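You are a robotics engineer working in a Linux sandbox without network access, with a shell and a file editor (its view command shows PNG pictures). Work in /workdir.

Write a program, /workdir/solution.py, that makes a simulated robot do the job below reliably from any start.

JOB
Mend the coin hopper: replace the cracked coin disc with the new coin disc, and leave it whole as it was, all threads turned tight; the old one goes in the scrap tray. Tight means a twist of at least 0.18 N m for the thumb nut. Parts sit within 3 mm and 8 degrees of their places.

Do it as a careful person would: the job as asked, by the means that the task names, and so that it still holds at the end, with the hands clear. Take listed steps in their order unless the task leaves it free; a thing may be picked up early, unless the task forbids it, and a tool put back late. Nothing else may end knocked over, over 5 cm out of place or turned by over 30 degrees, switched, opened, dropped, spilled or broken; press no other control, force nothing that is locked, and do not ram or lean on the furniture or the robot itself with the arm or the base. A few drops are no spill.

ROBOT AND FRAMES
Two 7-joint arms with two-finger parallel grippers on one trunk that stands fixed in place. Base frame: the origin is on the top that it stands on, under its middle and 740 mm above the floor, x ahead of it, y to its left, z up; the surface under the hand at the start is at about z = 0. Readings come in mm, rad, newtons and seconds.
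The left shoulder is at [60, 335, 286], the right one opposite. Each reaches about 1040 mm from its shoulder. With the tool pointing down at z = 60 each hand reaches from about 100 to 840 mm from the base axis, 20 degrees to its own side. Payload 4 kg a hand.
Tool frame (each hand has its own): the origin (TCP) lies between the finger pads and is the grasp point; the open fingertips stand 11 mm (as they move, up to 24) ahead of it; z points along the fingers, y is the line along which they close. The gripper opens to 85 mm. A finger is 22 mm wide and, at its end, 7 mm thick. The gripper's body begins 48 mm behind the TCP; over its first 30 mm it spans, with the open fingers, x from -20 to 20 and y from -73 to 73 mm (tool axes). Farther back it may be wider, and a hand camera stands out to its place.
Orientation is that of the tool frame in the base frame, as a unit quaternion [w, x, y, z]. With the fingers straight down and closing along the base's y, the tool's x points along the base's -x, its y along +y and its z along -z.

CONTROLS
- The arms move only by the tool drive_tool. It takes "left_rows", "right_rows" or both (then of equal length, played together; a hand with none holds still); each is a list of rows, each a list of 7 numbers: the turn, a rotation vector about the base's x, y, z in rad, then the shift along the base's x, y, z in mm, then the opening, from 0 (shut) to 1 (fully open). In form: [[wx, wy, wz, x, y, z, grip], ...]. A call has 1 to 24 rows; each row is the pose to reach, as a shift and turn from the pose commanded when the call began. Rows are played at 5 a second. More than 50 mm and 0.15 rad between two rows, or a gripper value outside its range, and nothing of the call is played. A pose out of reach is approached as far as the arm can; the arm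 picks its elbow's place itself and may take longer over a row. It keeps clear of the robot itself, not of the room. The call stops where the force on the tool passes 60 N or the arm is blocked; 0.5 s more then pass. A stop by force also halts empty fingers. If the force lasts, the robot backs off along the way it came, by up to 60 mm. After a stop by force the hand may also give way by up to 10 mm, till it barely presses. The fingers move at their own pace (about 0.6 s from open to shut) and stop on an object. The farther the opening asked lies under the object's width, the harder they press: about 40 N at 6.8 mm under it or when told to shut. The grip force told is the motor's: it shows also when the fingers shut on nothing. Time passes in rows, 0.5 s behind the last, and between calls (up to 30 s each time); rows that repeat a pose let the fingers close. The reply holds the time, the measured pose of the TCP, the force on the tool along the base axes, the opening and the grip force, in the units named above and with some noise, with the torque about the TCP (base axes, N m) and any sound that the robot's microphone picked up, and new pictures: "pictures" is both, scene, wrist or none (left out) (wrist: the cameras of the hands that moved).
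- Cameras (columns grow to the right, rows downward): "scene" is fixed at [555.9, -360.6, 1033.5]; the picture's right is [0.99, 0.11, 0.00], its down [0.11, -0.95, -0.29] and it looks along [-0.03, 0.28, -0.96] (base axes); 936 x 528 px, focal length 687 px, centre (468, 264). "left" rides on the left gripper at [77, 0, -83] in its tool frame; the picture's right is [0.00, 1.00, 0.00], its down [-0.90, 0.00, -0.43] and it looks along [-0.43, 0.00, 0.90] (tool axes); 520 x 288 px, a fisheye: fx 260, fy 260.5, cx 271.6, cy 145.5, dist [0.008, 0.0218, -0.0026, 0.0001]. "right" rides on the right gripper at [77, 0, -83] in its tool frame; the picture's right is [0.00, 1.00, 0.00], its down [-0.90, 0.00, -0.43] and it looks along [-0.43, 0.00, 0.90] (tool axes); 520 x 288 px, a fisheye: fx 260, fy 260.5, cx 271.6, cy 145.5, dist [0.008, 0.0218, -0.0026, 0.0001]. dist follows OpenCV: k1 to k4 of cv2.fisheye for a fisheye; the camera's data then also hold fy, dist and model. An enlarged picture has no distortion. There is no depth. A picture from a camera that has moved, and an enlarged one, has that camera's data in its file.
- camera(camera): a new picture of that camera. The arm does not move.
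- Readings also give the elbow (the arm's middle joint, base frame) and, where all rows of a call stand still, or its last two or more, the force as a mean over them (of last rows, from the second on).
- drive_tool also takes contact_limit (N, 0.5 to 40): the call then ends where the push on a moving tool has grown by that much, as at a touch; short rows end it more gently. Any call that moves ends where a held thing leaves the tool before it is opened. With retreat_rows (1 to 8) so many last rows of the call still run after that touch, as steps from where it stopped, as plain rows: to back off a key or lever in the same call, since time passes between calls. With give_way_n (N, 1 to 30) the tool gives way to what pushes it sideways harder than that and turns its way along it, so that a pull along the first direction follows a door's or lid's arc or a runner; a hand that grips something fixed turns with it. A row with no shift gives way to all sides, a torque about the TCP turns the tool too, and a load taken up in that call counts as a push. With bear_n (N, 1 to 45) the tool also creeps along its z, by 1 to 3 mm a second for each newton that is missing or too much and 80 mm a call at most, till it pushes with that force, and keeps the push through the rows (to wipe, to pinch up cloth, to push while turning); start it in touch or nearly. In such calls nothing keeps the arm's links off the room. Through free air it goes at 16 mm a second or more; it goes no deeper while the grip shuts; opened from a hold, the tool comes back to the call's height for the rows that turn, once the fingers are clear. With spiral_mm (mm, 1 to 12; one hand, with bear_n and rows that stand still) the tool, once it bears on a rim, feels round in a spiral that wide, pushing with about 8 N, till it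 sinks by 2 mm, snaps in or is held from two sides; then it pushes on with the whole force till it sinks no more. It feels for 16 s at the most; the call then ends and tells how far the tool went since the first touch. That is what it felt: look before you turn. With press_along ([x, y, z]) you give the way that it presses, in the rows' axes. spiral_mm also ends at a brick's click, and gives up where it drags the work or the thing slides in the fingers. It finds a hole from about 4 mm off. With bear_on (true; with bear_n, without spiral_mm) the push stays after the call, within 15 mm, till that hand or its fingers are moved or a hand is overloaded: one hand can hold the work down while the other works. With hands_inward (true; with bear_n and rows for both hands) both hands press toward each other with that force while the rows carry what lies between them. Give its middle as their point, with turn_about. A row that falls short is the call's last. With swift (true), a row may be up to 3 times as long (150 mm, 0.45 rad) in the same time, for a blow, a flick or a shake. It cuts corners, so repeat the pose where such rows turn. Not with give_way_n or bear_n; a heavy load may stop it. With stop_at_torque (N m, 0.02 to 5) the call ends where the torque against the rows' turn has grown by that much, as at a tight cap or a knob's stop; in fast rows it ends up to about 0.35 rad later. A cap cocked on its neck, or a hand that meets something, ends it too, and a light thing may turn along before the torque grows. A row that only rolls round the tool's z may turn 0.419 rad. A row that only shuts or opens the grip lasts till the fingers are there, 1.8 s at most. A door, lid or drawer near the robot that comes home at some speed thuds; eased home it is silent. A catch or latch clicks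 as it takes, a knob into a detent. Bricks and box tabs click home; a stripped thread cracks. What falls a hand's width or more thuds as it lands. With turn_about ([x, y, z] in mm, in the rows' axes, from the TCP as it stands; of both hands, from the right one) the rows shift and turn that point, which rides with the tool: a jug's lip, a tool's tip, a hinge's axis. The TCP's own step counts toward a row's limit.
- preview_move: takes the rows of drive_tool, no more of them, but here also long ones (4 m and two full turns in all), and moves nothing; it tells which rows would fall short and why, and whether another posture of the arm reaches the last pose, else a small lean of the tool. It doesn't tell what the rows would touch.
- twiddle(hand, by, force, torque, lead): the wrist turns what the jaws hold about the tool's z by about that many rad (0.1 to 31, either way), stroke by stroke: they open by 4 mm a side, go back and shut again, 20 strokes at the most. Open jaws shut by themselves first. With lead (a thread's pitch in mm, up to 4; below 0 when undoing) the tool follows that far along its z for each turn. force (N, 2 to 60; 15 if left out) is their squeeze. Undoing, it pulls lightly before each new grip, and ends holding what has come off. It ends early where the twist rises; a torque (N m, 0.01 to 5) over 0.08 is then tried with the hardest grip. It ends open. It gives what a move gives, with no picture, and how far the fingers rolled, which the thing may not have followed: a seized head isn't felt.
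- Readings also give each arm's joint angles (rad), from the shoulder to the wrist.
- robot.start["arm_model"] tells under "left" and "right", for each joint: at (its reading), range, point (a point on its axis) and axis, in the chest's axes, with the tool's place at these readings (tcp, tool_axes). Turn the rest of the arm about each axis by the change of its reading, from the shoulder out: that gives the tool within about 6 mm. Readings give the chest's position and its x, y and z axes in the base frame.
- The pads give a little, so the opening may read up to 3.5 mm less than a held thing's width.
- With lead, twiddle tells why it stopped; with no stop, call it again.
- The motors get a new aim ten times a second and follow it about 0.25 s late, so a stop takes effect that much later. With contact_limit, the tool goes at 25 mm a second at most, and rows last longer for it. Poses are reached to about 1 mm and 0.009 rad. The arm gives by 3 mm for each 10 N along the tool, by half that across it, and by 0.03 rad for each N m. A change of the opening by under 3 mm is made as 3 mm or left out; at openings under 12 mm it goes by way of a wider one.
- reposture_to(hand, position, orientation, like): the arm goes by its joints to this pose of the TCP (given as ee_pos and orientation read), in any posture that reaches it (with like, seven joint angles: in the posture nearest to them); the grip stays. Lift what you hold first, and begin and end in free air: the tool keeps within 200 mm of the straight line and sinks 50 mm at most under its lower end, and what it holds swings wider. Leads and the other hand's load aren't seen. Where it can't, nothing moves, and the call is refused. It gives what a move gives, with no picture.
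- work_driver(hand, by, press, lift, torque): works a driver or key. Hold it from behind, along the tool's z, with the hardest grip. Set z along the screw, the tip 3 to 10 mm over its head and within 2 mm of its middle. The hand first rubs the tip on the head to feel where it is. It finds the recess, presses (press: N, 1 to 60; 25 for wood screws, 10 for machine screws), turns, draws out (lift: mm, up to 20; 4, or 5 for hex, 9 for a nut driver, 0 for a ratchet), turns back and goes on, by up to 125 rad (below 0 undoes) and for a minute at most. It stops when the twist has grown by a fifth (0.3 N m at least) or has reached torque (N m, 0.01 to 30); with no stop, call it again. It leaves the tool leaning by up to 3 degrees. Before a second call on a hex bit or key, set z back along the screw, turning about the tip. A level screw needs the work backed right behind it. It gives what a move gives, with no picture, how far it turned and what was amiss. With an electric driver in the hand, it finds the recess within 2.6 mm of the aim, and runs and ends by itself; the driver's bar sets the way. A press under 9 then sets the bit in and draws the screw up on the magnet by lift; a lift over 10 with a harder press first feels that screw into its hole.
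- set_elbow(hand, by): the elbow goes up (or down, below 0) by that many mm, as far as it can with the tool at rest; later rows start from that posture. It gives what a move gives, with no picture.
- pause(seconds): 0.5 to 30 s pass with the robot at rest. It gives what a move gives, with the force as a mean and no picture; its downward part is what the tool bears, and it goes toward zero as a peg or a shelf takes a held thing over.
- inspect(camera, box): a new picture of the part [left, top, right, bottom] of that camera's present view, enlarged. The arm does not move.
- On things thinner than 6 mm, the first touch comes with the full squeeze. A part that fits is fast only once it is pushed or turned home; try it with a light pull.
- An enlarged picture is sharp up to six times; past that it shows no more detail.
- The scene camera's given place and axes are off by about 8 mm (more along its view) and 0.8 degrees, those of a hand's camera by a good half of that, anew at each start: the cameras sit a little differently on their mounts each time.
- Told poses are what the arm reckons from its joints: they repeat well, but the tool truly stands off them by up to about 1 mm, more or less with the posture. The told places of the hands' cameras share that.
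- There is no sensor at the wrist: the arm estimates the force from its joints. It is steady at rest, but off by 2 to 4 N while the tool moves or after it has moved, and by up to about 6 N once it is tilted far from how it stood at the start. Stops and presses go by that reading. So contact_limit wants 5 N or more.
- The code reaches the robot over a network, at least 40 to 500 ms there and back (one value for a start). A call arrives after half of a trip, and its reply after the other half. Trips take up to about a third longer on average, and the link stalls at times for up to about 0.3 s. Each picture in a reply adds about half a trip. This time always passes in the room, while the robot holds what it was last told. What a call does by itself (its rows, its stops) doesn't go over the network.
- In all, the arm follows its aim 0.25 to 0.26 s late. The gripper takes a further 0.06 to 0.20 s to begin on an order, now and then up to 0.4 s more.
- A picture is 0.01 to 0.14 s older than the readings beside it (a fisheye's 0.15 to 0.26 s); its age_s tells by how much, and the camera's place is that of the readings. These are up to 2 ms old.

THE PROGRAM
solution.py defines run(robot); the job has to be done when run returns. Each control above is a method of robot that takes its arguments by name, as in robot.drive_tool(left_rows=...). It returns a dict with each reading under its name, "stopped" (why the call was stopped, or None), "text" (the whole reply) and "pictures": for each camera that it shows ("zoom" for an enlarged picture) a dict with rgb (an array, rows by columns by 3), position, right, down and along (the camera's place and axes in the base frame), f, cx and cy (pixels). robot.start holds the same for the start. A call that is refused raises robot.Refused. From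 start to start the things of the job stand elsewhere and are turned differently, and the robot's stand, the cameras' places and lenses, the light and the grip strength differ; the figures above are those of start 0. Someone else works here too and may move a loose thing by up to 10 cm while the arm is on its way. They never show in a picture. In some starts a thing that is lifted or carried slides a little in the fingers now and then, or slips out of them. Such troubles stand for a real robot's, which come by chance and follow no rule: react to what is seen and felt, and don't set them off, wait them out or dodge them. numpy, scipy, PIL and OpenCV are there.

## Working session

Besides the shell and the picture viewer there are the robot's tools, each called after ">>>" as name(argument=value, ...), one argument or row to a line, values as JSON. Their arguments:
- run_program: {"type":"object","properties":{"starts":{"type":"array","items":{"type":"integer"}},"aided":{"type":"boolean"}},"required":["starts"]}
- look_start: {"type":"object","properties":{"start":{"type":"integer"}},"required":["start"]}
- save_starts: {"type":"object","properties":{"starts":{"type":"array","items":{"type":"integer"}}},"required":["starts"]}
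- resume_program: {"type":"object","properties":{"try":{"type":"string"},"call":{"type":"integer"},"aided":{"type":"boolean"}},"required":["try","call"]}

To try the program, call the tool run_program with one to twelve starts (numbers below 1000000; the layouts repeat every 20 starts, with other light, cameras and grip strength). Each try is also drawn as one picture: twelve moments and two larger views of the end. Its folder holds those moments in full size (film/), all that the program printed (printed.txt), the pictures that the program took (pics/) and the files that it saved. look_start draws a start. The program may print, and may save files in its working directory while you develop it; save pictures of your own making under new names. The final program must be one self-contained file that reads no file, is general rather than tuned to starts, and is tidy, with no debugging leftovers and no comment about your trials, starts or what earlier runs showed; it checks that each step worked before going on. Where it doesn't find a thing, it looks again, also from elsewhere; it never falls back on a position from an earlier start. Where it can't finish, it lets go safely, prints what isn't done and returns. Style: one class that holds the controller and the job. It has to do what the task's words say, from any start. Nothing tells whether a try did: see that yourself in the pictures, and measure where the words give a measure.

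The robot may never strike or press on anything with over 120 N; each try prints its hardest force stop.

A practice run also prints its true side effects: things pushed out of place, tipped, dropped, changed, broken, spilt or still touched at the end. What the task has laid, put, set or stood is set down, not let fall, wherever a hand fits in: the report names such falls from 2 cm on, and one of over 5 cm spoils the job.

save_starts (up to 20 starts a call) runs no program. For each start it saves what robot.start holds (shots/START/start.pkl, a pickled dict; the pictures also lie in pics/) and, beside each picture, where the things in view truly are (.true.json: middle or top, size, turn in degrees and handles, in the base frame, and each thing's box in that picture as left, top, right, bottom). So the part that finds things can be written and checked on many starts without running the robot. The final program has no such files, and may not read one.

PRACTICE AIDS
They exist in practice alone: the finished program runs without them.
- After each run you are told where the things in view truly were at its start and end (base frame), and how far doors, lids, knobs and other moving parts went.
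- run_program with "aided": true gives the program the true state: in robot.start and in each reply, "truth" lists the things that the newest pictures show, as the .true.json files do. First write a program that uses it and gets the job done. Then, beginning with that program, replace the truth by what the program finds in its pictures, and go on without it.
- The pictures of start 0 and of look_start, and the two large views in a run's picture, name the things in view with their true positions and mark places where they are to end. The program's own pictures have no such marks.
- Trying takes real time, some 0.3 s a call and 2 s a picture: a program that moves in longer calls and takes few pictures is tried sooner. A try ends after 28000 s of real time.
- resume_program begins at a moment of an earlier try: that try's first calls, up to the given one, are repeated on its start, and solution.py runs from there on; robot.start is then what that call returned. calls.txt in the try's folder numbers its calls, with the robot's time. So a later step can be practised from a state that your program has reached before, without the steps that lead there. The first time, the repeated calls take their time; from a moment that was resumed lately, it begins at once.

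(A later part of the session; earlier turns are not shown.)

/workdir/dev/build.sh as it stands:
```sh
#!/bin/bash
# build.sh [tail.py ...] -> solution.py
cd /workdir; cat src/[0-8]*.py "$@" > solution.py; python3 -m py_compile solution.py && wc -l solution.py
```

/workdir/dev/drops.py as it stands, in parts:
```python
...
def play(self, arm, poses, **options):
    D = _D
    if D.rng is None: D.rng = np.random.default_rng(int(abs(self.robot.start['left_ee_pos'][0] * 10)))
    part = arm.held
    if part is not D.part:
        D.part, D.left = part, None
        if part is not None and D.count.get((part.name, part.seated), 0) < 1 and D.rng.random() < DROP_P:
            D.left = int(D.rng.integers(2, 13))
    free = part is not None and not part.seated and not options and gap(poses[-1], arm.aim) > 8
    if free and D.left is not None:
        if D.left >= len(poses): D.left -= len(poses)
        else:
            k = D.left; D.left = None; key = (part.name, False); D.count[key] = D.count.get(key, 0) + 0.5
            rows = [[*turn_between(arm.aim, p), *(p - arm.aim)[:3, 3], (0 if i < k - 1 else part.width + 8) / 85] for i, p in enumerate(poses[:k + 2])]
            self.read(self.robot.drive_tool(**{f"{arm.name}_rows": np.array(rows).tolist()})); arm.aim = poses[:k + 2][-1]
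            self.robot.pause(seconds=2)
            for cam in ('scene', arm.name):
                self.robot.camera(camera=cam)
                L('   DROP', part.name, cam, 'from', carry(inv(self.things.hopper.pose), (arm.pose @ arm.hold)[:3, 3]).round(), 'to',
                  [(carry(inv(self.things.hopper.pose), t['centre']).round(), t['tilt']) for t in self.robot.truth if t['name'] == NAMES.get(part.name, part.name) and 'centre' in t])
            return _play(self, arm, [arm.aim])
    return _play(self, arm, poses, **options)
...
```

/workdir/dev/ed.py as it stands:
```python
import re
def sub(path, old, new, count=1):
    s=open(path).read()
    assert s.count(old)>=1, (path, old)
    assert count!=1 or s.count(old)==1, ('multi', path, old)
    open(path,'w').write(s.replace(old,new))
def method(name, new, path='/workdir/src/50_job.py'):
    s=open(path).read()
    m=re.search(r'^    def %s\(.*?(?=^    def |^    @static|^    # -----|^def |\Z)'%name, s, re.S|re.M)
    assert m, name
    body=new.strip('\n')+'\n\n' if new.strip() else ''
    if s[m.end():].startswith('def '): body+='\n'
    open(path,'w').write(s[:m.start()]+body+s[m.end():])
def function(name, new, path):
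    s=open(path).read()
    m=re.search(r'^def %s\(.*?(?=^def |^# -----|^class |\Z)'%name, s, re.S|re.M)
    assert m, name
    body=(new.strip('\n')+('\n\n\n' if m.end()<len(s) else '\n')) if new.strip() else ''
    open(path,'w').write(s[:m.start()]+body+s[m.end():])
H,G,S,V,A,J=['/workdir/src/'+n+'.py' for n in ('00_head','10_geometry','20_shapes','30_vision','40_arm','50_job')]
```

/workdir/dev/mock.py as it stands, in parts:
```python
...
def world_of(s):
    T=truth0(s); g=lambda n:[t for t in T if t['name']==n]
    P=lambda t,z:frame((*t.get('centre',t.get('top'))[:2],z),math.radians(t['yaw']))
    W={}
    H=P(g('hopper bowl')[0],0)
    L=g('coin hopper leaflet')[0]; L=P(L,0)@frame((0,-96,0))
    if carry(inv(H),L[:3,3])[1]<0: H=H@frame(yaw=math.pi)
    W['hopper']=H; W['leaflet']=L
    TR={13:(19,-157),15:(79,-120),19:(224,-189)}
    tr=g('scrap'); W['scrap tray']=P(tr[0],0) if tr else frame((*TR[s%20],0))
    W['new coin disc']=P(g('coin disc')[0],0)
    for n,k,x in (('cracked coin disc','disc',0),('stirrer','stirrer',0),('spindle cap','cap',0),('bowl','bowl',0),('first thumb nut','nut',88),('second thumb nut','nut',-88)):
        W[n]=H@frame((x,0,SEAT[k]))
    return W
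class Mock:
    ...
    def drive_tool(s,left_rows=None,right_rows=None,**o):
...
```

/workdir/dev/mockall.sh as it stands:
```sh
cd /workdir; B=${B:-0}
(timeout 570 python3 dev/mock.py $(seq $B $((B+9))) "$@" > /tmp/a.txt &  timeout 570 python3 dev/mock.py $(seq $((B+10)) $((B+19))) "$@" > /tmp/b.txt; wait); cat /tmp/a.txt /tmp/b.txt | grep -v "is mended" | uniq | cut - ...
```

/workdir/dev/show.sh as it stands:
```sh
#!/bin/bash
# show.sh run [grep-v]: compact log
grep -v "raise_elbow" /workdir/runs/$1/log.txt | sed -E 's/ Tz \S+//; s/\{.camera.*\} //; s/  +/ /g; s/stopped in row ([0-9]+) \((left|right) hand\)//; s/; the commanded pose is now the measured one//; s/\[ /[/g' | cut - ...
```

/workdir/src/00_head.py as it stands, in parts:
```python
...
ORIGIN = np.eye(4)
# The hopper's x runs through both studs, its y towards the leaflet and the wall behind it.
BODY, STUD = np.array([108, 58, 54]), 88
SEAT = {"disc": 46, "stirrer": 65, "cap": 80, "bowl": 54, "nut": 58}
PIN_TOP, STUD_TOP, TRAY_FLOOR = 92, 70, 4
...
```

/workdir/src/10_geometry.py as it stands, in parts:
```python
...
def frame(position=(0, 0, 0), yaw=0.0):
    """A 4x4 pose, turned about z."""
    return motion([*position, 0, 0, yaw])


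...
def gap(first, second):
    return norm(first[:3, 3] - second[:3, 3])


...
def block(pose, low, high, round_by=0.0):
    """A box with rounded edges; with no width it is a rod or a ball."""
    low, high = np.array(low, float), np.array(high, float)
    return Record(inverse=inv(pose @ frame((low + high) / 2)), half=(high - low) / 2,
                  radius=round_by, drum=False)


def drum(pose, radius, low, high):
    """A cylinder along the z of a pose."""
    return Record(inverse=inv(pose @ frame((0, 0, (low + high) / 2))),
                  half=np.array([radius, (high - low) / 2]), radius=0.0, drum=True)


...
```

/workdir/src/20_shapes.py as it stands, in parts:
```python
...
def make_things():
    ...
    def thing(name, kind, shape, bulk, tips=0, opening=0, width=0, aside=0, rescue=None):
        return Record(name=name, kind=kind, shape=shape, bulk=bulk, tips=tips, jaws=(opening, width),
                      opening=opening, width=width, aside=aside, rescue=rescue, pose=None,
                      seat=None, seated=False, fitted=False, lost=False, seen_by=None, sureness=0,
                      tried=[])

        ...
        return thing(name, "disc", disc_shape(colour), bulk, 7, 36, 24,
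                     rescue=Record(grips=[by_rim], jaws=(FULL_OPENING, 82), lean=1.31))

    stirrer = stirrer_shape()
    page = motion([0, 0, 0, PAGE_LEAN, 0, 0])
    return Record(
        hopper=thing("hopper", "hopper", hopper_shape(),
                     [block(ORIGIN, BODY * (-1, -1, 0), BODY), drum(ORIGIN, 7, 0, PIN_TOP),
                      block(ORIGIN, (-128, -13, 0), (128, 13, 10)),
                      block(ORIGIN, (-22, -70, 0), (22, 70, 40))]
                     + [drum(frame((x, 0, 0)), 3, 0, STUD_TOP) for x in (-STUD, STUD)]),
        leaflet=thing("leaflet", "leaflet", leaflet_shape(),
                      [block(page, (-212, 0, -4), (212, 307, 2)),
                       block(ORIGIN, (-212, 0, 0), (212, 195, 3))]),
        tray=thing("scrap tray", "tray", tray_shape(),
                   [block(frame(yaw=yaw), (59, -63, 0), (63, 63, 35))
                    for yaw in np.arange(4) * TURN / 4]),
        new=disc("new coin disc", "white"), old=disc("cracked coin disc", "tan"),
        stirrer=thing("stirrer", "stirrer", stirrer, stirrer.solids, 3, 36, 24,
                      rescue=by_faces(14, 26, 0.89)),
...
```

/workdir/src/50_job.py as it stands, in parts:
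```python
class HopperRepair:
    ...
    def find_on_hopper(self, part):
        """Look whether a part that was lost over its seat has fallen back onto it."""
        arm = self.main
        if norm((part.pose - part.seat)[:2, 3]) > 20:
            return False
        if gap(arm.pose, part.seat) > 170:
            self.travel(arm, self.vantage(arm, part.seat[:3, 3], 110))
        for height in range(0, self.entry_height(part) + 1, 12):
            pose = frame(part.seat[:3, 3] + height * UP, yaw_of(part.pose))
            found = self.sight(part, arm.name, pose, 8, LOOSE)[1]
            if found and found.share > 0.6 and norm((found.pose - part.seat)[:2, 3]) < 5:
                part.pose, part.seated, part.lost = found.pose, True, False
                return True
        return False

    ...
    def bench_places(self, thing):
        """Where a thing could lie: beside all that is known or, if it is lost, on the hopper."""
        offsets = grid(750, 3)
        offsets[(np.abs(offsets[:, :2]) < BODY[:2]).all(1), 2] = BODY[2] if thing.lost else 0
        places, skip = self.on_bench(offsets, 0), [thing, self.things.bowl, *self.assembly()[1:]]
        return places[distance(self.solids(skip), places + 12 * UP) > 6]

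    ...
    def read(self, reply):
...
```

```bash
cd /workdir && for r in 260 264 265 269 279 263 276; do echo "== $r"; grep "DROP" runs/048_start$r/log.txt | tail -2 | sed 's/array//g; s/  */ /g' | cut -c1-150; done; W=170 bash dev/show.sh 048_start279 | grep -B6 -m1 "Trouble: row"; echo;  W=170 bash dev/show.sh 048_start263 | grep -B9 -A14 -m1 "Trouble: the second" | grep -v "camera\|inspect"
```

```text
== 260
 DROP stirrer scene from [-35. 18. 113.] to [(([-225., 92., 7.]), 0)]
 DROP stirrer right from [-35. 18. 113.] to [(([-225., 92., 7.]), 0)]
== 264
 DROP bowl scene from [ -86. -118. 138.] to [(([ -17., -254., 28.]), 180)]
 DROP bowl left from [ -86. -118. 138.] to [(([ -17., -254., 28.]), 180)]
== 265
 DROP bowl scene from [ -58. -165. 140.] to [(([ 0., -1., 166.]), 0)]
 DROP bowl right from [ -58. -165. 140.] to [(([ 0., -1., 166.]), 0)]
== 269
 DROP second thumb nut scene from [-47. -8. 136.] to [(([ 66., -50., 59.]), 90), (([88., 0., 67.]), 0)]
 DROP second thumb nut right from [-47. -8. 136.] to [(([ 66., -50., 59.]), 90), (([88., 0., 67.]), 0)]
== 279
 DROP first thumb nut scene from [ 95. 5. 113.] to [(([-89., -0., 67.]), 0), (([160., -48., 9.]), 0)]
 DROP first thumb nut right from [ 95. 5. 113.] to [(([-89., -0., 67.]), 0), (([160., -48., 9.]), 0)]
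== 263
 DROP second thumb nut scene from [ -86. -117. 85.] to [(([-89., -1., 73.]), 0), (([213., 1., 9.]), 0)]
 DROP second thumb nut left from [ -86. -117. 85.] to [(([-89., -1., 73.]), 0), (([213., 1., 9.]), 0)]
== 276
 DROP spindle cap scene from [ -0. 0. 104.] to [(([ 22., -19., 59.]), 70)]
 DROP spindle cap right from [ -0. 0. 104.] to [(([ 22., -19., 59.]), 70)]
116 inspect find_on_hopper/sight/zoom pic 16
 SIGHT first thumb nut share 0.19/0.69 cpu 0.3 NONE
117 camera recover/find/picture pic 17
118 inspect spot/sight/zoom pic 18
 SIGHT first thumb nut share 1.00/0.31 cpu 7.2 [181.6 -11.6 -1.1] 100.0 lean 0.3 err [-0.4 -1.6 -1.6] yaw -0.0 tilt 0
>>> Done: take off the first thumb nut.
>>> Trouble: row 1 steps farther than a row can; nothing moved.

100 296s l unscrew/holds_fast/slide 3 {'contact_limit': 9} [686.7 19.1 98.3] r1.60 l0.00 sw0.66 j0.6,1.2,0.7 e [-0.1 0.2 -0.2] F [-0.2, -0.8, -2.0] w 26.7 g 37.7 
101 297s l unseat/unscrew/slide 1 [686.3 19.3 112.5] r1.60 l0.00 sw0.66 j0.6,1.2,0.7 e [-0.5 0.4 -0. ] F [-0.2, 0.2, -2.8] w 26.7 g 37.4 
102 300s l travel/take_route/follow 3 [684.4 135.6 112.8] r1.37 l0.00 sw0.62 j0.6,1.1,0.7 e [0.4 -1.5 0.3] F [-0.4, 1.1, -2.0] w 34.6 g 0.0 
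103 303s l travel/take_route/follow pause {'seconds': 2} [684.4 135.7 112.8] r1.37 l0.00 sw0.62 j0.6,1.1,0.7 e F [-0.6, 1.0, -2.0] w 34.6 g 0.0 
 DROP second thumb nut scene from [-86. -117. 85.] to [(array([-89., -1., 73.]), 0), (array([213., 1., 9.]), 0)]
 DROP second thumb nut left from [-86. -117. 85.] to [(array([-89., -1., 73.]), 0), (array([213., 1., 9.]), 0)]
106 305s l travel/take_route/follow 1 [684.2 136.9 112.7] r1.37 l0.00 sw0.62 j0.6,1.1,0.7 e [0.2 -0.2 0.2] F [-0.5, 0.9, -2.0] w 0.0 g 30.3 
>>> Trouble: the second thumb nut slipped out of the fingers.
107 306s l _run_code/recover/set_jaws 1 [684.2 136.9 112.9] r1.37 l0.00 sw0.62 j0.6,1.1,0.7 e [0.2 -0.2 0.4] F [-0.4, 0.9, -2.1] w 34.6 g 0.1 
108 309s l _run_code/recover/slide 4 {'contact_limit': 40} [684. 136.8 165.2] r1.37 l0.01 sw0.62 j0.5,1.0,0.7 e [-0.2 -0.1 0.2] F [1.3, 0.6, -0.9] w 34.6 g 0.0 
 SIGHT second thumb nut share 1.00/0.62 cpu 4.2 [685.1 17.9 59.8] 60.6 lean 1.1 err [-2.8 -2. -4.7] yaw -0.0 tilt 0
112 318s l travel/take_route/follow 13 [644.1 136.9 240.3] r-0.00 l0.00 sw0.38 j0.5,0.8,0.5 e [-0.1 0.1 0.3] F [1.0, 0.6, -1.6] w 85.1 g 0.1 
 SIGHT second thumb nut share 0.95/0.62 cpu 8.2 [686.9 17.7 62. ] 60.6 lean 0.6 err [-1.1 -2.2 -2.5] yaw -0.0 tilt 0
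 SIGHT second thumb nut share 1.00/0.62 cpu 4.1 [684.9 17.8 59.5] 60.6 lean 1.2 err [-3. -2.1 -5. ] yaw -0.0 tilt 0
117 333s l travel/take_route/follow 5 [598.4 238.7 239.9] r0.00 l0.00 sw0.36 j0.5,0.6,0.6 e [-0.5 -0.1 -0.1] F [-0.7, 0.5, -1.3] w 85.1 g 0.1 
```

```bash
cd /workdir && python - <<'E'
from PIL import Image
import glob
ims=[]
for r in (264,265,260,269,276,263):
    im=Image.open(f'runs/048_start{r}/film.png'); ims.append(im.crop((0,618,640,980)))
W=Image.new('RGB',(1280,362*3))
for i,im in enumerate(ims): W.paste(im,((i%2)*640,(i//2)*362))
W.save('v.png')
E
```

```text
(no output)
```

View /workdir/v.png

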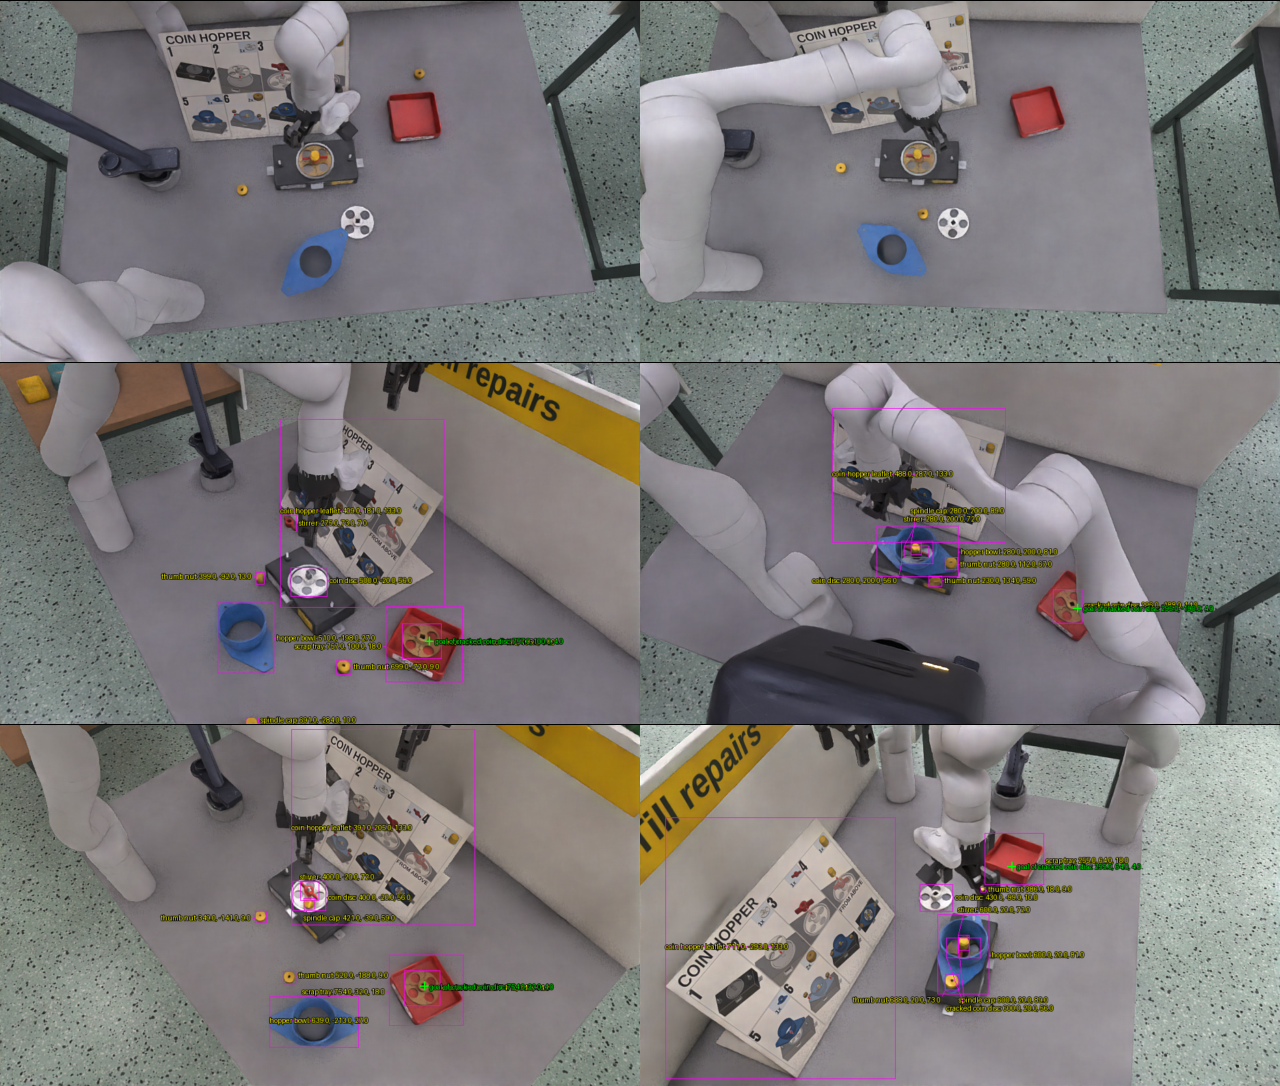

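```bash
cd /workdir && W=200 bash dev/show.sh 048_start279 | grep -v "SIGHT\|inspect\|Trouble: row" | tail -9 | cut -c1-200; echo; for f in runs/0[34]*/log.txt; do grep -q DROP $f || grep -H "slipped" $f; done | sed -E 's/.*Trouble: the //' | sort | uniq -c; echo; grep -h -A1 "find_on_hopper/sight" runs/0[34]*/log.txt | grep SIGHT | sed -E 's/ +SIGHT (.*) share ([0-9.]+).* cpu [0-9.]+ (NONE)?.*/\1 \2 \3/' | sed 's/first //; s/second //' | sort | awk '{printf "%s; ", $0}' | sed 's/ coin disc//g; s/thumb //g; s/spindle //g; s/NONE/-/g' | cut -c1-1500; grep -n "pic" runs/048_start265/log.txt | sed -n '22,30p' | cut -c1-100
```

```text
111 camera travel/take_route/follow pic 14
 DROP first thumb nut right from [95. 5. 113.] to [(array([-89., -0., 67.]), 0), (array([160., -48., 9.]), 0)]
112 235s r travel/take_route/follow 1 [234.4 55.1 140.3] r0.59 l0.01 sw0.07 j1.1,0.5,-0.1 e [-77.2 94.4 0.3] F [0.8, 1.9, -1.7] w 0.0 g 25.0 
>>> Trouble: the first thumb nut slipped out of the fingers.
113 236s r _run_code/recover/set_jaws 1 [234.4 55.1 140.2] r0.59 l0.01 sw0.07 j1.1,0.5,-0.1 e [-77.2 94.4 0.2] F [1.0, 1.7, -1.5] w 34.9 g 0.1 
114 242s r _run_code/recover/slide 9 {'contact_limit': 40} [157. 149.1 164.9] r0.65 l0.01 sw0.13 j1.2,0.6,-0.2 e [-77.4 94. -0.1] F [1.9, 0.9, -0.6] w 34.9 g 0.1 
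117 camera recover/find/picture pic 17
>>> Done: take off the first thumb nut.
>>> Stopped: too many tries to take off the second thumb nut. Not done: take off the second thumb nut; take off the bowl; take off the spindle cap; take off the stirrer; lay the cracked disc in the sc

      2 bowl slipped out of the fingers.
      1 cracked coin disc slipped out of the fingers.
      8 first thumb nut slipped out of the fingers.
      6 second thumb nut slipped out of the fingers.
      4 spindle cap slipped out of the fingers.
      1 stirrer slipped out of the fingers.

bowl 0.11 -; bowl 0.11 -; bowl 0.11 -; bowl 0.11 -; bowl 0.14 -; bowl 0.14 -; bowl 0.14 -; bowl 0.15 -; bowl 0.15 -; bowl 0.15 -; bowl 0.16 -; bowl 0.16 -; bowl 0.17 -; bowl 0.17 -; bowl 0.17 -; bowl 0.17 -; bowl 0.18 -; bowl 0.19 -; bowl 0.19 -; bowl 0.20 -; bowl 0.23 -; bowl 0.24 -; bowl 0.30 -; bowl 0.35 -; bowl 0.35 -; bowl 0.37 -; bowl 0.38 -; bowl 0.41 -; bowl 0.43 -; bowl 0.53 ; cracked 0.22 -; cracked 0.22 -; cracked 0.24 -; cracked 0.27 -; cracked 0.82 ; cracked 0.83 ; new 0.18 -; new 0.19 -; new 0.24 -; new 0.25 -; new 0.25 -; new 0.27 -; new 0.27 -; new 0.28 -; new 0.28 -; new 0.28 -; new 0.28 -; new 0.29 -; new 0.29 -; new 0.29 -; new 0.31 -; new 0.34 -; new 0.34 -; new 0.34 -; new 0.36 -; new 0.37 -; new 0.38 -; new 0.41 -; new 0.42 -; new 0.43 -; new 0.83 ; cap 0.41 -; cap 0.45 ; cap 0.50 ; cap 0.51 ; cap 0.55 ; cap 0.57 ; stirrer 0.29 -; stirrer 0.33 -; stirrer 0.38 -; nut 0.19 -; nut 0.19 -; nut 0.24 -; nut 0.25 -; nut 0.29 -; nut 0.30 -; nut 0.32 -; nut 0.32 -; nut 0.34 -; nut 0.41 -; nut 0.99 ; nut 1.00 ; 
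141:116 camera {'camera': 'scene'} travel/take_route/follow pic 22
143:117 camera {'camera': 'right'} travel/take_route/follow pic 23
148:120 camera {'camera': 'right'} recover/find/picture pic 24
149:121 inspect {'camera': 'right', 'box': [219, 0, 368, 183]} spot/sight/zoom pic 25
151:122 inspect {'camera': 'right', 'box': [239, 0, 391, 158]} spot/sight/zoom pic 26
153:123 inspect {'camera': 'right', 'box': [222, 16, 363, 209]} spot/sight/zoom pic 27
155:124 camera {'camera': 'scene'} recover/find/picture pic 28
156:125 inspect {'camera': 'scene', 'box': [328, 317, 437, 433]} spot/sight/zoom pic 29
158:126 inspect {'camera': 'scene', 'box': [335, 330, 475, 418]} spot/sight/zoom pic 30
```

```bash
cd /workdir && ls runs/048_start276/pics | grep -v json | tail -12 | tr '\n' ' '; ls runs/048_start269/pics | grep -v json| tail -5 | tr '\n' ' '; cat dev/tile.py
```

```text
315_zoom.png 321_zoom.png 325_zoom.png 335_zoom.png 343_zoom.png 346_zoom.png 354_scene.png 355_right.png 359_zoom.png 360_zoom.png 361_right.png 362_zoom.png 470_right.png 473_right.png 474_scene.png 475_zoom.png 479_zoom.png import sys,glob
from PIL import Image
# tile.py run:num ...
L=[a.split(':') for a in sys.argv[1:]]
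L=[(r,int(n)) for r,ns in L for n in ns.split(',')]
W=Image.new('RGB',(1260,(len(L)+2)//3*280))
for i,(r,n) in enumerate(L):
    f=[g for g in sorted(glob.glob(f'/workdir/runs/{r}/pics/*.png'),key=lambda g:int(g.split('/')[-1].split('_')[0])) if '/000_' not in g][n-1:n]
    if not f: print('none',r,n); continue
    im=Image.open(f[0]); s=min(420/im.size[0],280/im.size[1]); W.paste(im.resize((int(im.size[0]*s),int(im.size[1]*s))),(i%3*420,i//3*280))
W.save('/workdir/v.png')
```

```bash
cd /workdir && python - <<'E'
from PIL import Image
fs=['runs/048_start276/pics/335_zoom.png','runs/048_start276/pics/361_right.png','runs/048_start276/pics/362_zoom.png','runs/048_start269/pics/475_zoom.png','runs/048_start269/pics/479_zoom.png','runs/048_start269/pics/473_right.png']
W=Image.new('RGB',(1400,3*400))
for i,f in enumerate(fs):
    im=Image.open(f); s=min(700/im.size[0],400/im.size[1]); W.paste(im.resize((int(im.size[0]*s),int(im.size[1]*s))),(i%2*700,i//2*400))
W.save('v.png')
E
W=200 bash dev/show.sh 048_start269 | grep -v "camera\|inspect" | tail -12 | cut -c1-170
```

```text
423 850s r travel/take_route/follow 1 [271.5 248. 164.7] r0.04 l0.01 sw0.11 j1.2,0.8,-0.1 e [0. 0.1 -0.3] F [-0.7, -2.5, 2.1] w 0.0 g 27.9 
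>>> Trouble: the second thumb nut slipped out of the fingers.
424 851s r _run_code/recover/set_jaws 1 [271.6 248. 164.6] r0.04 l0.01 sw0.11 j1.2,0.8,-0.1 e [0.1 0.1 -0.4] F [-0.6, -2.5, 2.1] w 34.7 g 0.0 
 SIGHT second thumb nut share 0.93/1.12 cpu 5.0 [233.2 136.2 68.8] 86.1 lean 90.4 err [-4.3 -1.9 9.8] yaw -0.0 tilt 90
428 859s r travel/take_route/follow 5 [233.4 152.1 164.5] r-0.61 l0.01 sw-0.01 j1.3,0.6,0.0 e [-0.3 0.4 -0.1] F [1.2, -2.5, 1.6] w 34.7 g 0.1 
429 860s r travel/take_route/follow 1 [226.6 132.7 165. ] r-0.74 l0.01 sw-0.03 j1.3,0.6,0.1 e [0.4 0.3 0.4] F [0.5, -1.2, 1.6] w 34.7 g 0.0 
430 861s r travel/take_route/follow 3 [226.1 132.9 127.8] r-0.74 l0.01 sw-0.02 j1.3,0.6,0.1 e [-0.1 0.5 -0.3] F [-1.5, -1.1, 2.3] w 34.7 g 0.1 
 SIGHT second thumb nut share 0.95/1.16 cpu 8.2 [237.2 138.9 59.5] 118.2 lean 90.1 err [-0.3 0.8 0.5] yaw -0.0 tilt 90
432 871s r let_go/recover/slide 3 {'contact_limit': 40} [226. 132.5 165.3] r-0.74 l0.01 sw-0.02 j1.3,0.6,0.1 e [-0.1 -0.4 0.3] F [0.0, -0.1, -0.4] w 34.7 g 0.0 
433 873s r travel/take_route/follow 5 [270.2 222. 244.1] r-0.12 l0.00 sw0.05 j1.2,0.7,-0.0 e [-0.1 -0.4 -0.1] F [-1.2, -1.1, 1.2] w 34.7 g 0.1 
434 874s r travel/take_route/follow 3 [280.2 240.2 259.3] r-0.00 l0.01 sw0.08 j1.2,0.8,-0.1 e [0.5 0. -0.7] F [-1.2, -1.2, 0.7] w 34.7 g 0.0 
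>>> Stopped: the second thumb nut is out of reach. Not done: fit the second thumb nut; clear the hands
```

View /workdir/v.png

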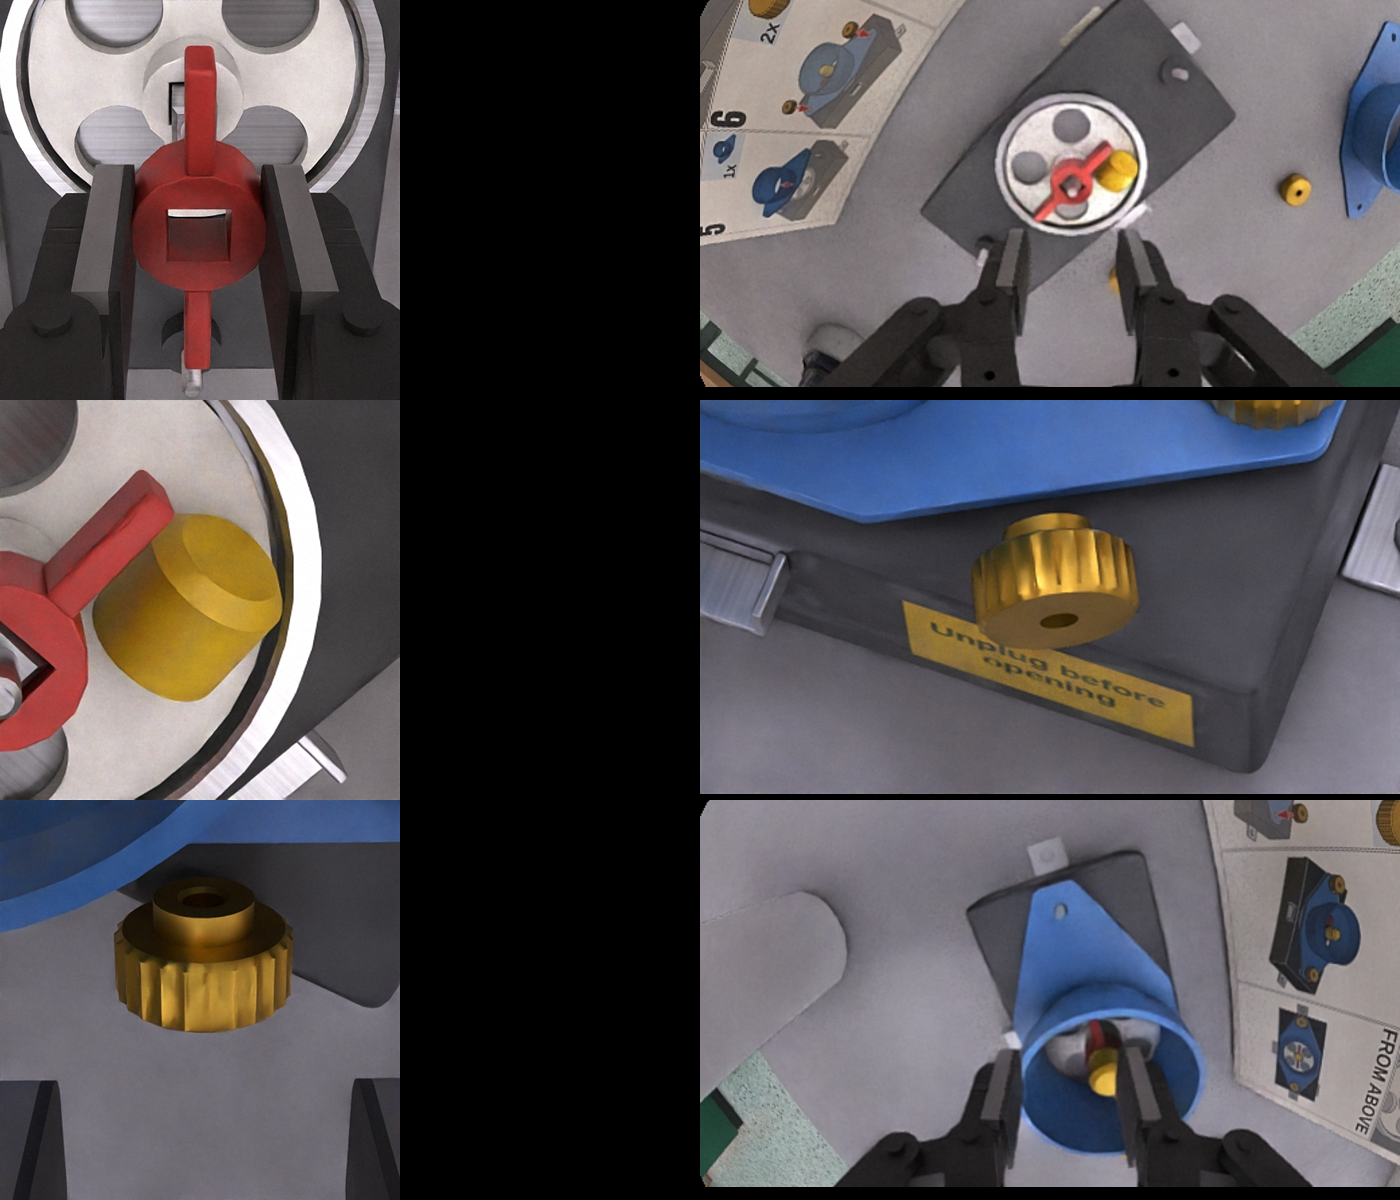

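```bash
cd /workdir && cat > /tmp/e.py <<'E'
exec(open('/workdir/dev/ed.py').read())
sub(H,"np.array([108, 58, 54]), 88","np.array([108, 58, 46]), 88")
sub(S,'''                      block(ORIGIN, (-128, -13, 0), (128, 13, 10)),
                      block(ORIGIN, (-22, -70, 0), (22, 70, 40))]
                     + [drum(frame((x, 0, 0)), 3, 0, STUD_TOP) for x in (-STUD, STUD)]),
''','''                      drum(ORIGIN, 48, 0, 52), block(ORIGIN, (-128, -13, 0), (128, 13, 10)),
                      block(ORIGIN, (-22, -70, 0), (22, 70, 40))]
                     + [drum(frame((x, 0, 0)), 4, 0, STUD_TOP) for x in (-STUD, STUD)]),
''')
sub(J,"= BODY[2] if thing.lost else 0","= BODY[2] + 6 if thing.lost else 0")
sub(J,'''        """Look whether a part that was lost over its seat has fallen back onto it."""
        arm = self.main
        if norm((part.pose - part.seat)[:2, 3]) > 20:
            return False
        if gap(arm.pose, part.seat) > 170:
''','''        """Look whether a part that was lost near its seat has fallen back onto it."""
        arm, away = self.main, norm((part.pose - part.seat)[:2, 3])
        if away > 130:
            return False
        if away > 20 or gap(arm.pose, part.seat) > 170:
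''')
sub(J,"if found and found.share > 0.6 and norm((found.pose","if found and found.share > 0.68 and norm((found.pose")
sub('/workdir/dev/drops.py','''self.read(self.robot.drive_tool(**{f"{arm.name}_rows": np.array(rows).tolist()})); arm.aim = poses[:k + 2][-1]''','''_r = self.read(self.robot.drive_tool(**{f"{arm.name}_rows": np.array(rows).tolist()})); arm.aim = arm.pose if _r['stopped'] else poses[:k + 2][-1]''')
E
python /tmp/e.py; for f in runs/0[34]*/log.txt; do grep -q DROP $f || { grep -q "bowl slipped" $f && { echo $f; W=170 bash dev/show.sh $(basename $(dirname $f)) | grep -B2 -A16 "bowl slipped" | grep -v "inspect\|camera" | head -12; }; }; done; grep -n "STOP" runs/048_start279/log.txt | tail -1 | cut -c1-260;  W=200 bash dev/show.sh 048_start266 | grep -B5 -A3 "Trouble: stopped in"
```

```text
runs/036_start200/log.txt
267 492s r fetch/take/set_jaws 1 [460.4 -306. 60.6] r-0.38 l0.00 sw-0.00 j0.1,0.6,0.0 e [-0.3 0.3 -0.2] F [-0.7, 0.1, -0.6] w 4.8 g 29.0 
268 494s r fetch/take/slide 2 [460.4 -305.8 85.7] r-0.38 l0.01 sw-0.00 j0.1,0.5,0.0 e [-0.3 0.5 -0.1] F [-0.5, -0.9, 0.9] w 0.0 g 25.5 STOP : the held thing left the tool
>>> Trouble: the bowl slipped out of the fingers.
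269 495s r _run_code/recover/set_jaws 1 [460.4 -305.8 85.6] r-0.38 l0.00 sw-0.00 j0.1,0.5,0.0 e [0. 0. -0.1] F [-0.5, -0.8, 0.9] w 34.8 g 0.2 
270 496s r _run_code/recover/slide 4 [460.4 -305.5 145.5] r-0.38 l0.01 sw-0.00 j0.1,0.4,0.0 e [0. 0.3 -0.1] F [0.6, -0.8, 0.5] w 34.8 g 0.2 
 SIGHT bowl share 0.85/0.69 cpu 2.0 [474.5 -259.7 -0.1] -17.6 lean 0.2 
273 504s r travel/take_route/follow 3 [459.9 -306.4 106.1] r-0.38 l0.00 sw-0.00 j0.1,0.5,0.0 e [-0.1 -0.3 0.1] F [-0.5, -0.1, 1.0] w 22.0 g 0.1 
 SIGHT bowl share 0.83/0.62 cpu 1.0 [474.7 -259.9 -0. ] -17.7 lean 0.0 
275 506s r take/descend/slide 2 [459.7 -306.2 88.8] r-0.38 l0.00 sw-0.00 j0.1,0.5,0.0 e [-0.2 -0. -0.2] F [-0.3, 0.1, 0.6] w 22.0 g 0.0 
276 508s r descend/lower/slide 7 {'contact_limit': 8} [459.9 -306.4 61. ] r-0.38 l0.00 sw-0.00 j0.1,0.6,0.0 e [0. -0.2 0. ] F [-0.1, 0.2, 0.7] w 22.0 g 0.1 
277 509s r fetch/take/set_jaws 1 [459.8 -306.5 60.9] r-0.38 l0.01 sw-0.00 j0.1,0.6,0.0 e [-0.1 -0.3 -0.1] F [-0.3, -0.1, 0.2] w 4.8 g 28.6 
278 510s r fetch/take/slide 2 [459.6 -306.5 86.4] r-0.38 l0.01 sw-0.01 j0.1,0.5,0.0 e [-0.3 -0.3 0.4] F [-0.7, 0.3, 0.0] w 4.8 g 28.3 
runs/036_start203/log.txt
136 360s l travel/take_route/follow 6 [465.7 257.8 199.9] r0.50 l0.01 sw0.04 j0.3,0.4,0.1 e [-0.1 -0. -0.1] F [-0.3, -0.3, 1.5] w 0.0 g 33.3 STOP : the held thing left th
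 HEARD 'thud'
>>> Trouble: the bowl slipped out of the fingers.
137 361s l _run_code/recover/set_jaws 1 [465.6 257.9 199.9] r0.50 l0.00 sw0.04 j0.3,0.4,0.1 e [-0.1 0.1 0. ] F [-0.2, -0.1, 1.5] w 34.7 g 0.1 
 SIGHT bowl share 0.83/0.87 cpu 2.1 [454.2 249.5 -0.1] -152.6 lean 0.1 
>>> Done: take off the bowl.
140 370s l travel/take_route/follow 10 [599.8 19.7 152.1] r0.00 l0.00 sw-0.10 j0.5,0.9,-0.1 e [-0.3 -0.5 0.1] F [1.1, 1.1, 0.6] w 34.7 g 0.0 
 SIGHT spindle cap share 0.97/0.98 cpu 0.2 [600. 20.4 80. ] 179.9 lean 0.0 
142 372s l take/descend/slide 2 [600.3 20.9 134.7] r0.00 l0.00 sw-0.10 j0.5,0.9,-0.1 e [0.3 0.5 -0.3] F [1.2, -1.6, 1.3] w 34.7 g 0.0 
143 374s l descend/lower/slide 7 {'contact_limit': 8} [600.3 20.8 107.1] r0.00 l0.00 sw-0.10 j0.5,0.9,-0.1 e [0.3 0.4 0.1] F [-0.4, -0.3, 1.0] w 34.7 g 0.1 
144 375s l take_off/take/set_jaws 1 [600. 20.3 107.1] r0.00 l0.00 sw-0.10 j0.5,0.9,-0.1 e [-0. -0.1 0.1] F [-0.4, -0.1, 1.4] w 21.7 g 42.0 
145 377s l take/lift_off/slide 5 [599.5 20.4 125.3] r0.00 l0.00 sw-0.10 j0.5,0.9,-0.1 e [-0.5 0. 0.3] F [0.6, 0.1, -1.3] w 21.7 g 41.7 heard: pop
121:108 231s r travel/take_route/follow 4  [234.5  55.1 140.3] r0.59 l0.01 sw0.07 j1.1,0.5,-0.1 e [-77.1  94.4   0.3] F [1.1, 2.0, -1.6] Tz -0.05 w 0.0 g 25.0 STOP stopped in row 1 (right hand): the held thing left the tool; the commanded pose is now the measu
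```

```bash
cd /workdir; grep -n "BODY" src/*.py | cut -c1-140; grep -n "away > " src/50_job.py; grep -B4 -A3 "Trouble: stopped in" runs/048_start266/log.txt | sed -E 's/  +/ /g' | cut -c1-190; bash dev/build.sh && B=60 bash dev/mockall.sh | cut -c1-110
```

```text
src/00_head.py:24:BODY, STUD = np.array([108, 58, 46]), 88
src/20_shapes.py:156:                     [block(ORIGIN, BODY * (-1, -1, 0), BODY), drum(ORIGIN, 7, 0, PIN_TOP),
src/50_job.py:707:        offsets[(np.abs(offsets[:, :2]) < BODY[:2]).all(1), 2] = BODY[2] + 6 if thing.lost else 0
602:        if away > 130:
604:        if away > 20 or gap(arm.pose, part.seat) > 170:
575 1337s r bring_near/take/set_jaws 1 [ 510.5 -287.5 26.1] r1.24 l0.79 sw0.12 j-0.5,0.9,-0.1 e [-0.7 -0.4 -0.3] F [1.1, -0.2, 1.6] Tz 0.44 w 28.0 g 36.7 
576 1339s r bring_near/take/slide 3 [ 510.7 -287.3 71.5] r1.24 l0.79 sw0.11 j-0.5,0.8,-0.1 e [-0.5 -0.2 0.1] F [-0.4, 2.1, -1.5] Tz 0.09 w 28.0 g 0.1 
577 1340s l park/go_aloft/raise_elbow set_elbow {'by': 300} [ 87.8 727.2 400.2] r-2.61 l0.00 sw0.17 j-1.0,0.2,0.6 e F [3.2, -1.1, 2.2] Tz 0.03 w 85.1 g 0.1 
578 1341s l go_aloft/take_route/follow 3 [ 87.8 727.2 400.3] r-2.61 l0.00 sw0.17 j-1.0,0.2,0.6 e [-0.1 -0.8 0.3] F [3.2, -1.1, 2.3] Tz 0.04 w 85.1 g 0.1 STOP stopped in row 1 (right hand): t
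>>> Trouble: stopped in row 1 (right hand): the held thing left the tool; the commanded pose is now the measured one.
579 1344s r _run_code/recover/slide 5 {'contact_limit': 40} [ 510. -287.8 131.8] r1.24 l0.79 sw0.08 j-0.5,0.7,-0.1 e [-0.9 -0.3 0.3] F [0.2, 2.5, -0.5] Tz 0.03 w 0.0 g 29.6 
>>> Trouble: the first thumb nut slipped out of the fingers.
580 1346s r _run_code/recover/set_jaws 1 [ 510. -287.6 131.5] r1.24 l0.79 sw0.08 j-0.5,0.7,-0.1 e [-0.9 -0.1 0. ] F [0.2, 2.6, -0.4] Tz 0.03 w 34.7 g 0.1 
1867 solution.py
== 60 right [27.1, 13.4] t 656 cpu 10 reach 16 parks ['[446. 257.]']
== 61 right [12.8, 12.6] t 680 cpu 9 leaf(38,129,r,10,0.2) reach 8 parks ['[452. 296.]']
== 62 right [15.8, 13.0] t 670 cpu 9 reach 16 parks ['[446. 257.]']
== 63 left [8.1, inf] t 645 cpu 10 leaf(31,1,r,5,0.1) reach 1 parks ['[ 454. -335.]']
== 64 right [18.5, 13.1] t 685 cpu 10 reach 21 parks ['[446. 257.]']
== 65 right [27.1, 12.9] t 665 cpu 10 reach 16 parks ['[446. 257.]'] view scrap tray 0.44
      down right cracked coin disc [828. 148.] 40
== 66 right [inf, 12.7] t 850 cpu 13 leaf(25,183,r,10,-0.1) reach 11 parks ['[ 88. 728.]']
== 67 left [18.4, 25.9] t 902 cpu 11 leaf(36,240,l,7,-0.0) reach (-32, 1, 'right') parks ['[  88. -728.]', '[ 
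== 68 right [13.0, 6.2] t 693 cpu 10 reach 33 parks ['[446. 257.]']
== 69 right [14.2, 7.6] t 705 cpu 11 trunk(31,173,r,12,-0.1) leaf(26,125,r,10,-0.1) reach 7 parks ['[ 88. 728.
== 70 right [19.8, 6.1] t 708 cpu 9 reach 28 parks ['[446. 257.]']
== 71 left [12.8, 12.8] t 671 cpu 9 reach 9 parks ['[ 406. -524.]']
== 72 right [12.8, 6.7] t 666 cpu 9 arm(38,266,r,17,0.1) reach 16 parks ['[452. 296.]']
== 73 left [21.5, 33.0] t 982 cpu 19 trunk(29,283,l,4,0.2) leaf(16,455,l,0,0.0) reach -1 parks ['[  88. -728.]
== 74 right [19.9, 6.0] t 692 cpu 10 reach 37 parks ['[446. 257.]']
== 75 left [13.2, 16.1] t 714 cpu 11 trunk(37,166,l,6,0.1) reach -1 parks ['[ 436. -219.]']
== 76 right [12.9, 12.9] t 680 cpu 9 reach 9 parks ['[446. 257.]']
== 77 right [13.1, 12.8] t 669 cpu 10 reach 9 parks ['[446. 257.]']
== 78 right [19.8, 18.6] t 658 cpu 9 leaf(31,122,l,4,0.0) reach 1 parks ['[446. 257.]', '[454. 335.]']
== 79 right [inf, 27.8] t 864 cpu 12 trunk(25,229,r,0,-0.2) reach 30 parks ['[ 88. 728.]']
```

```bash
cd /workdir && W=160 bash dev/show.sh 048_start274 | awk '/DROP cracked/{f=1} /Done: lay the/{f=0} f' | grep "SIGHT\|DROP\|>>>" | sed -E 's/cracked coin disc//; s/cpu [0-9.]+ //; s/array//' | awk 'NR<22 || />>>/' | cut -c1-130
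```

```text
 DROP  scene from [225. 52. 50.] to [(([223., 55., 14.]), 0)]
 DROP  right from [225. 52. 50.] to [(([223., 55., 14.]), 0)]
>>> Trouble: the  slipped out of the fingers.
 SIGHT  share 0.90/0.97 [623.3 34.3 3.3] 29.7 lean 0.0 err [0.3 -0.7 -1.2] yaw -0.3 tilt 0
 SIGHT  share 0.32/0.92 NONE
 SIGHT  share 0.94/0.92 [623.2 34.4 3.1] 29.7 lean 0.0 err [0.2 -0.7 -1.4] yaw -0.3 tilt 0
 SIGHT  share 0.35/0.92 NONE
 SIGHT  share 0.93/0.92 [622.7 34.6 3.1] 29.7 lean 0.1 err [-0.3 -0.5 -1.4] yaw -0.3 tilt 0
 SIGHT  share 0.38/0.91 NONE
 SIGHT  share 0.94/0.91 [623.2 34.9 3.4] 29.7 lean 0.1 err [0.2 -0.1 -1.1] yaw -0.3 tilt 0
 SIGHT  share 0.38/0.92 NONE
 SIGHT  share 0.92/0.92 [623.1 34.5 3.3] 29.7 lean 0.1 err [0.1 -0.6 -1.2] yaw -0.3 tilt 0
 SIGHT  share 0.33/0.92 NONE
 SIGHT  share 0.92/0.92 [622.9 34.4 3.5] 29.7 lean 0.1 err [-0.1 -0.6 -1. ] yaw -0.3 tilt 0
 SIGHT  share 0.34/0.92 NONE
 SIGHT  share 0.94/0.92 [622.8 34.5 3.6] 29.7 lean 0.1 err [-0.2 -0.5 -0.9] yaw -0.3 tilt 0
>>> Trouble: the  isn't where it was seen.
 SIGHT  share 0.38/0.92 NONE
 SIGHT  share 0.92/0.92 [623.2 35. 3.3] 29.7 lean 0.2 err [0.2 -0. -1.2] yaw -0.3 tilt 0
 SIGHT  share 0.36/0.92 NONE
 SIGHT  share 0.92/0.91 [623.3 34.8 3.5] 29.7 lean 0.1 err [0.3 -0.3 -1. ] yaw -0.3 tilt 0
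>>> Trouble: the  isn't where it was seen.
>>> Trouble: the  isn't where it was seen.
>>> Trouble: the fingers aren't on the  as they should be.
>>> Trouble: the fingers aren't on the  as they should be.
```

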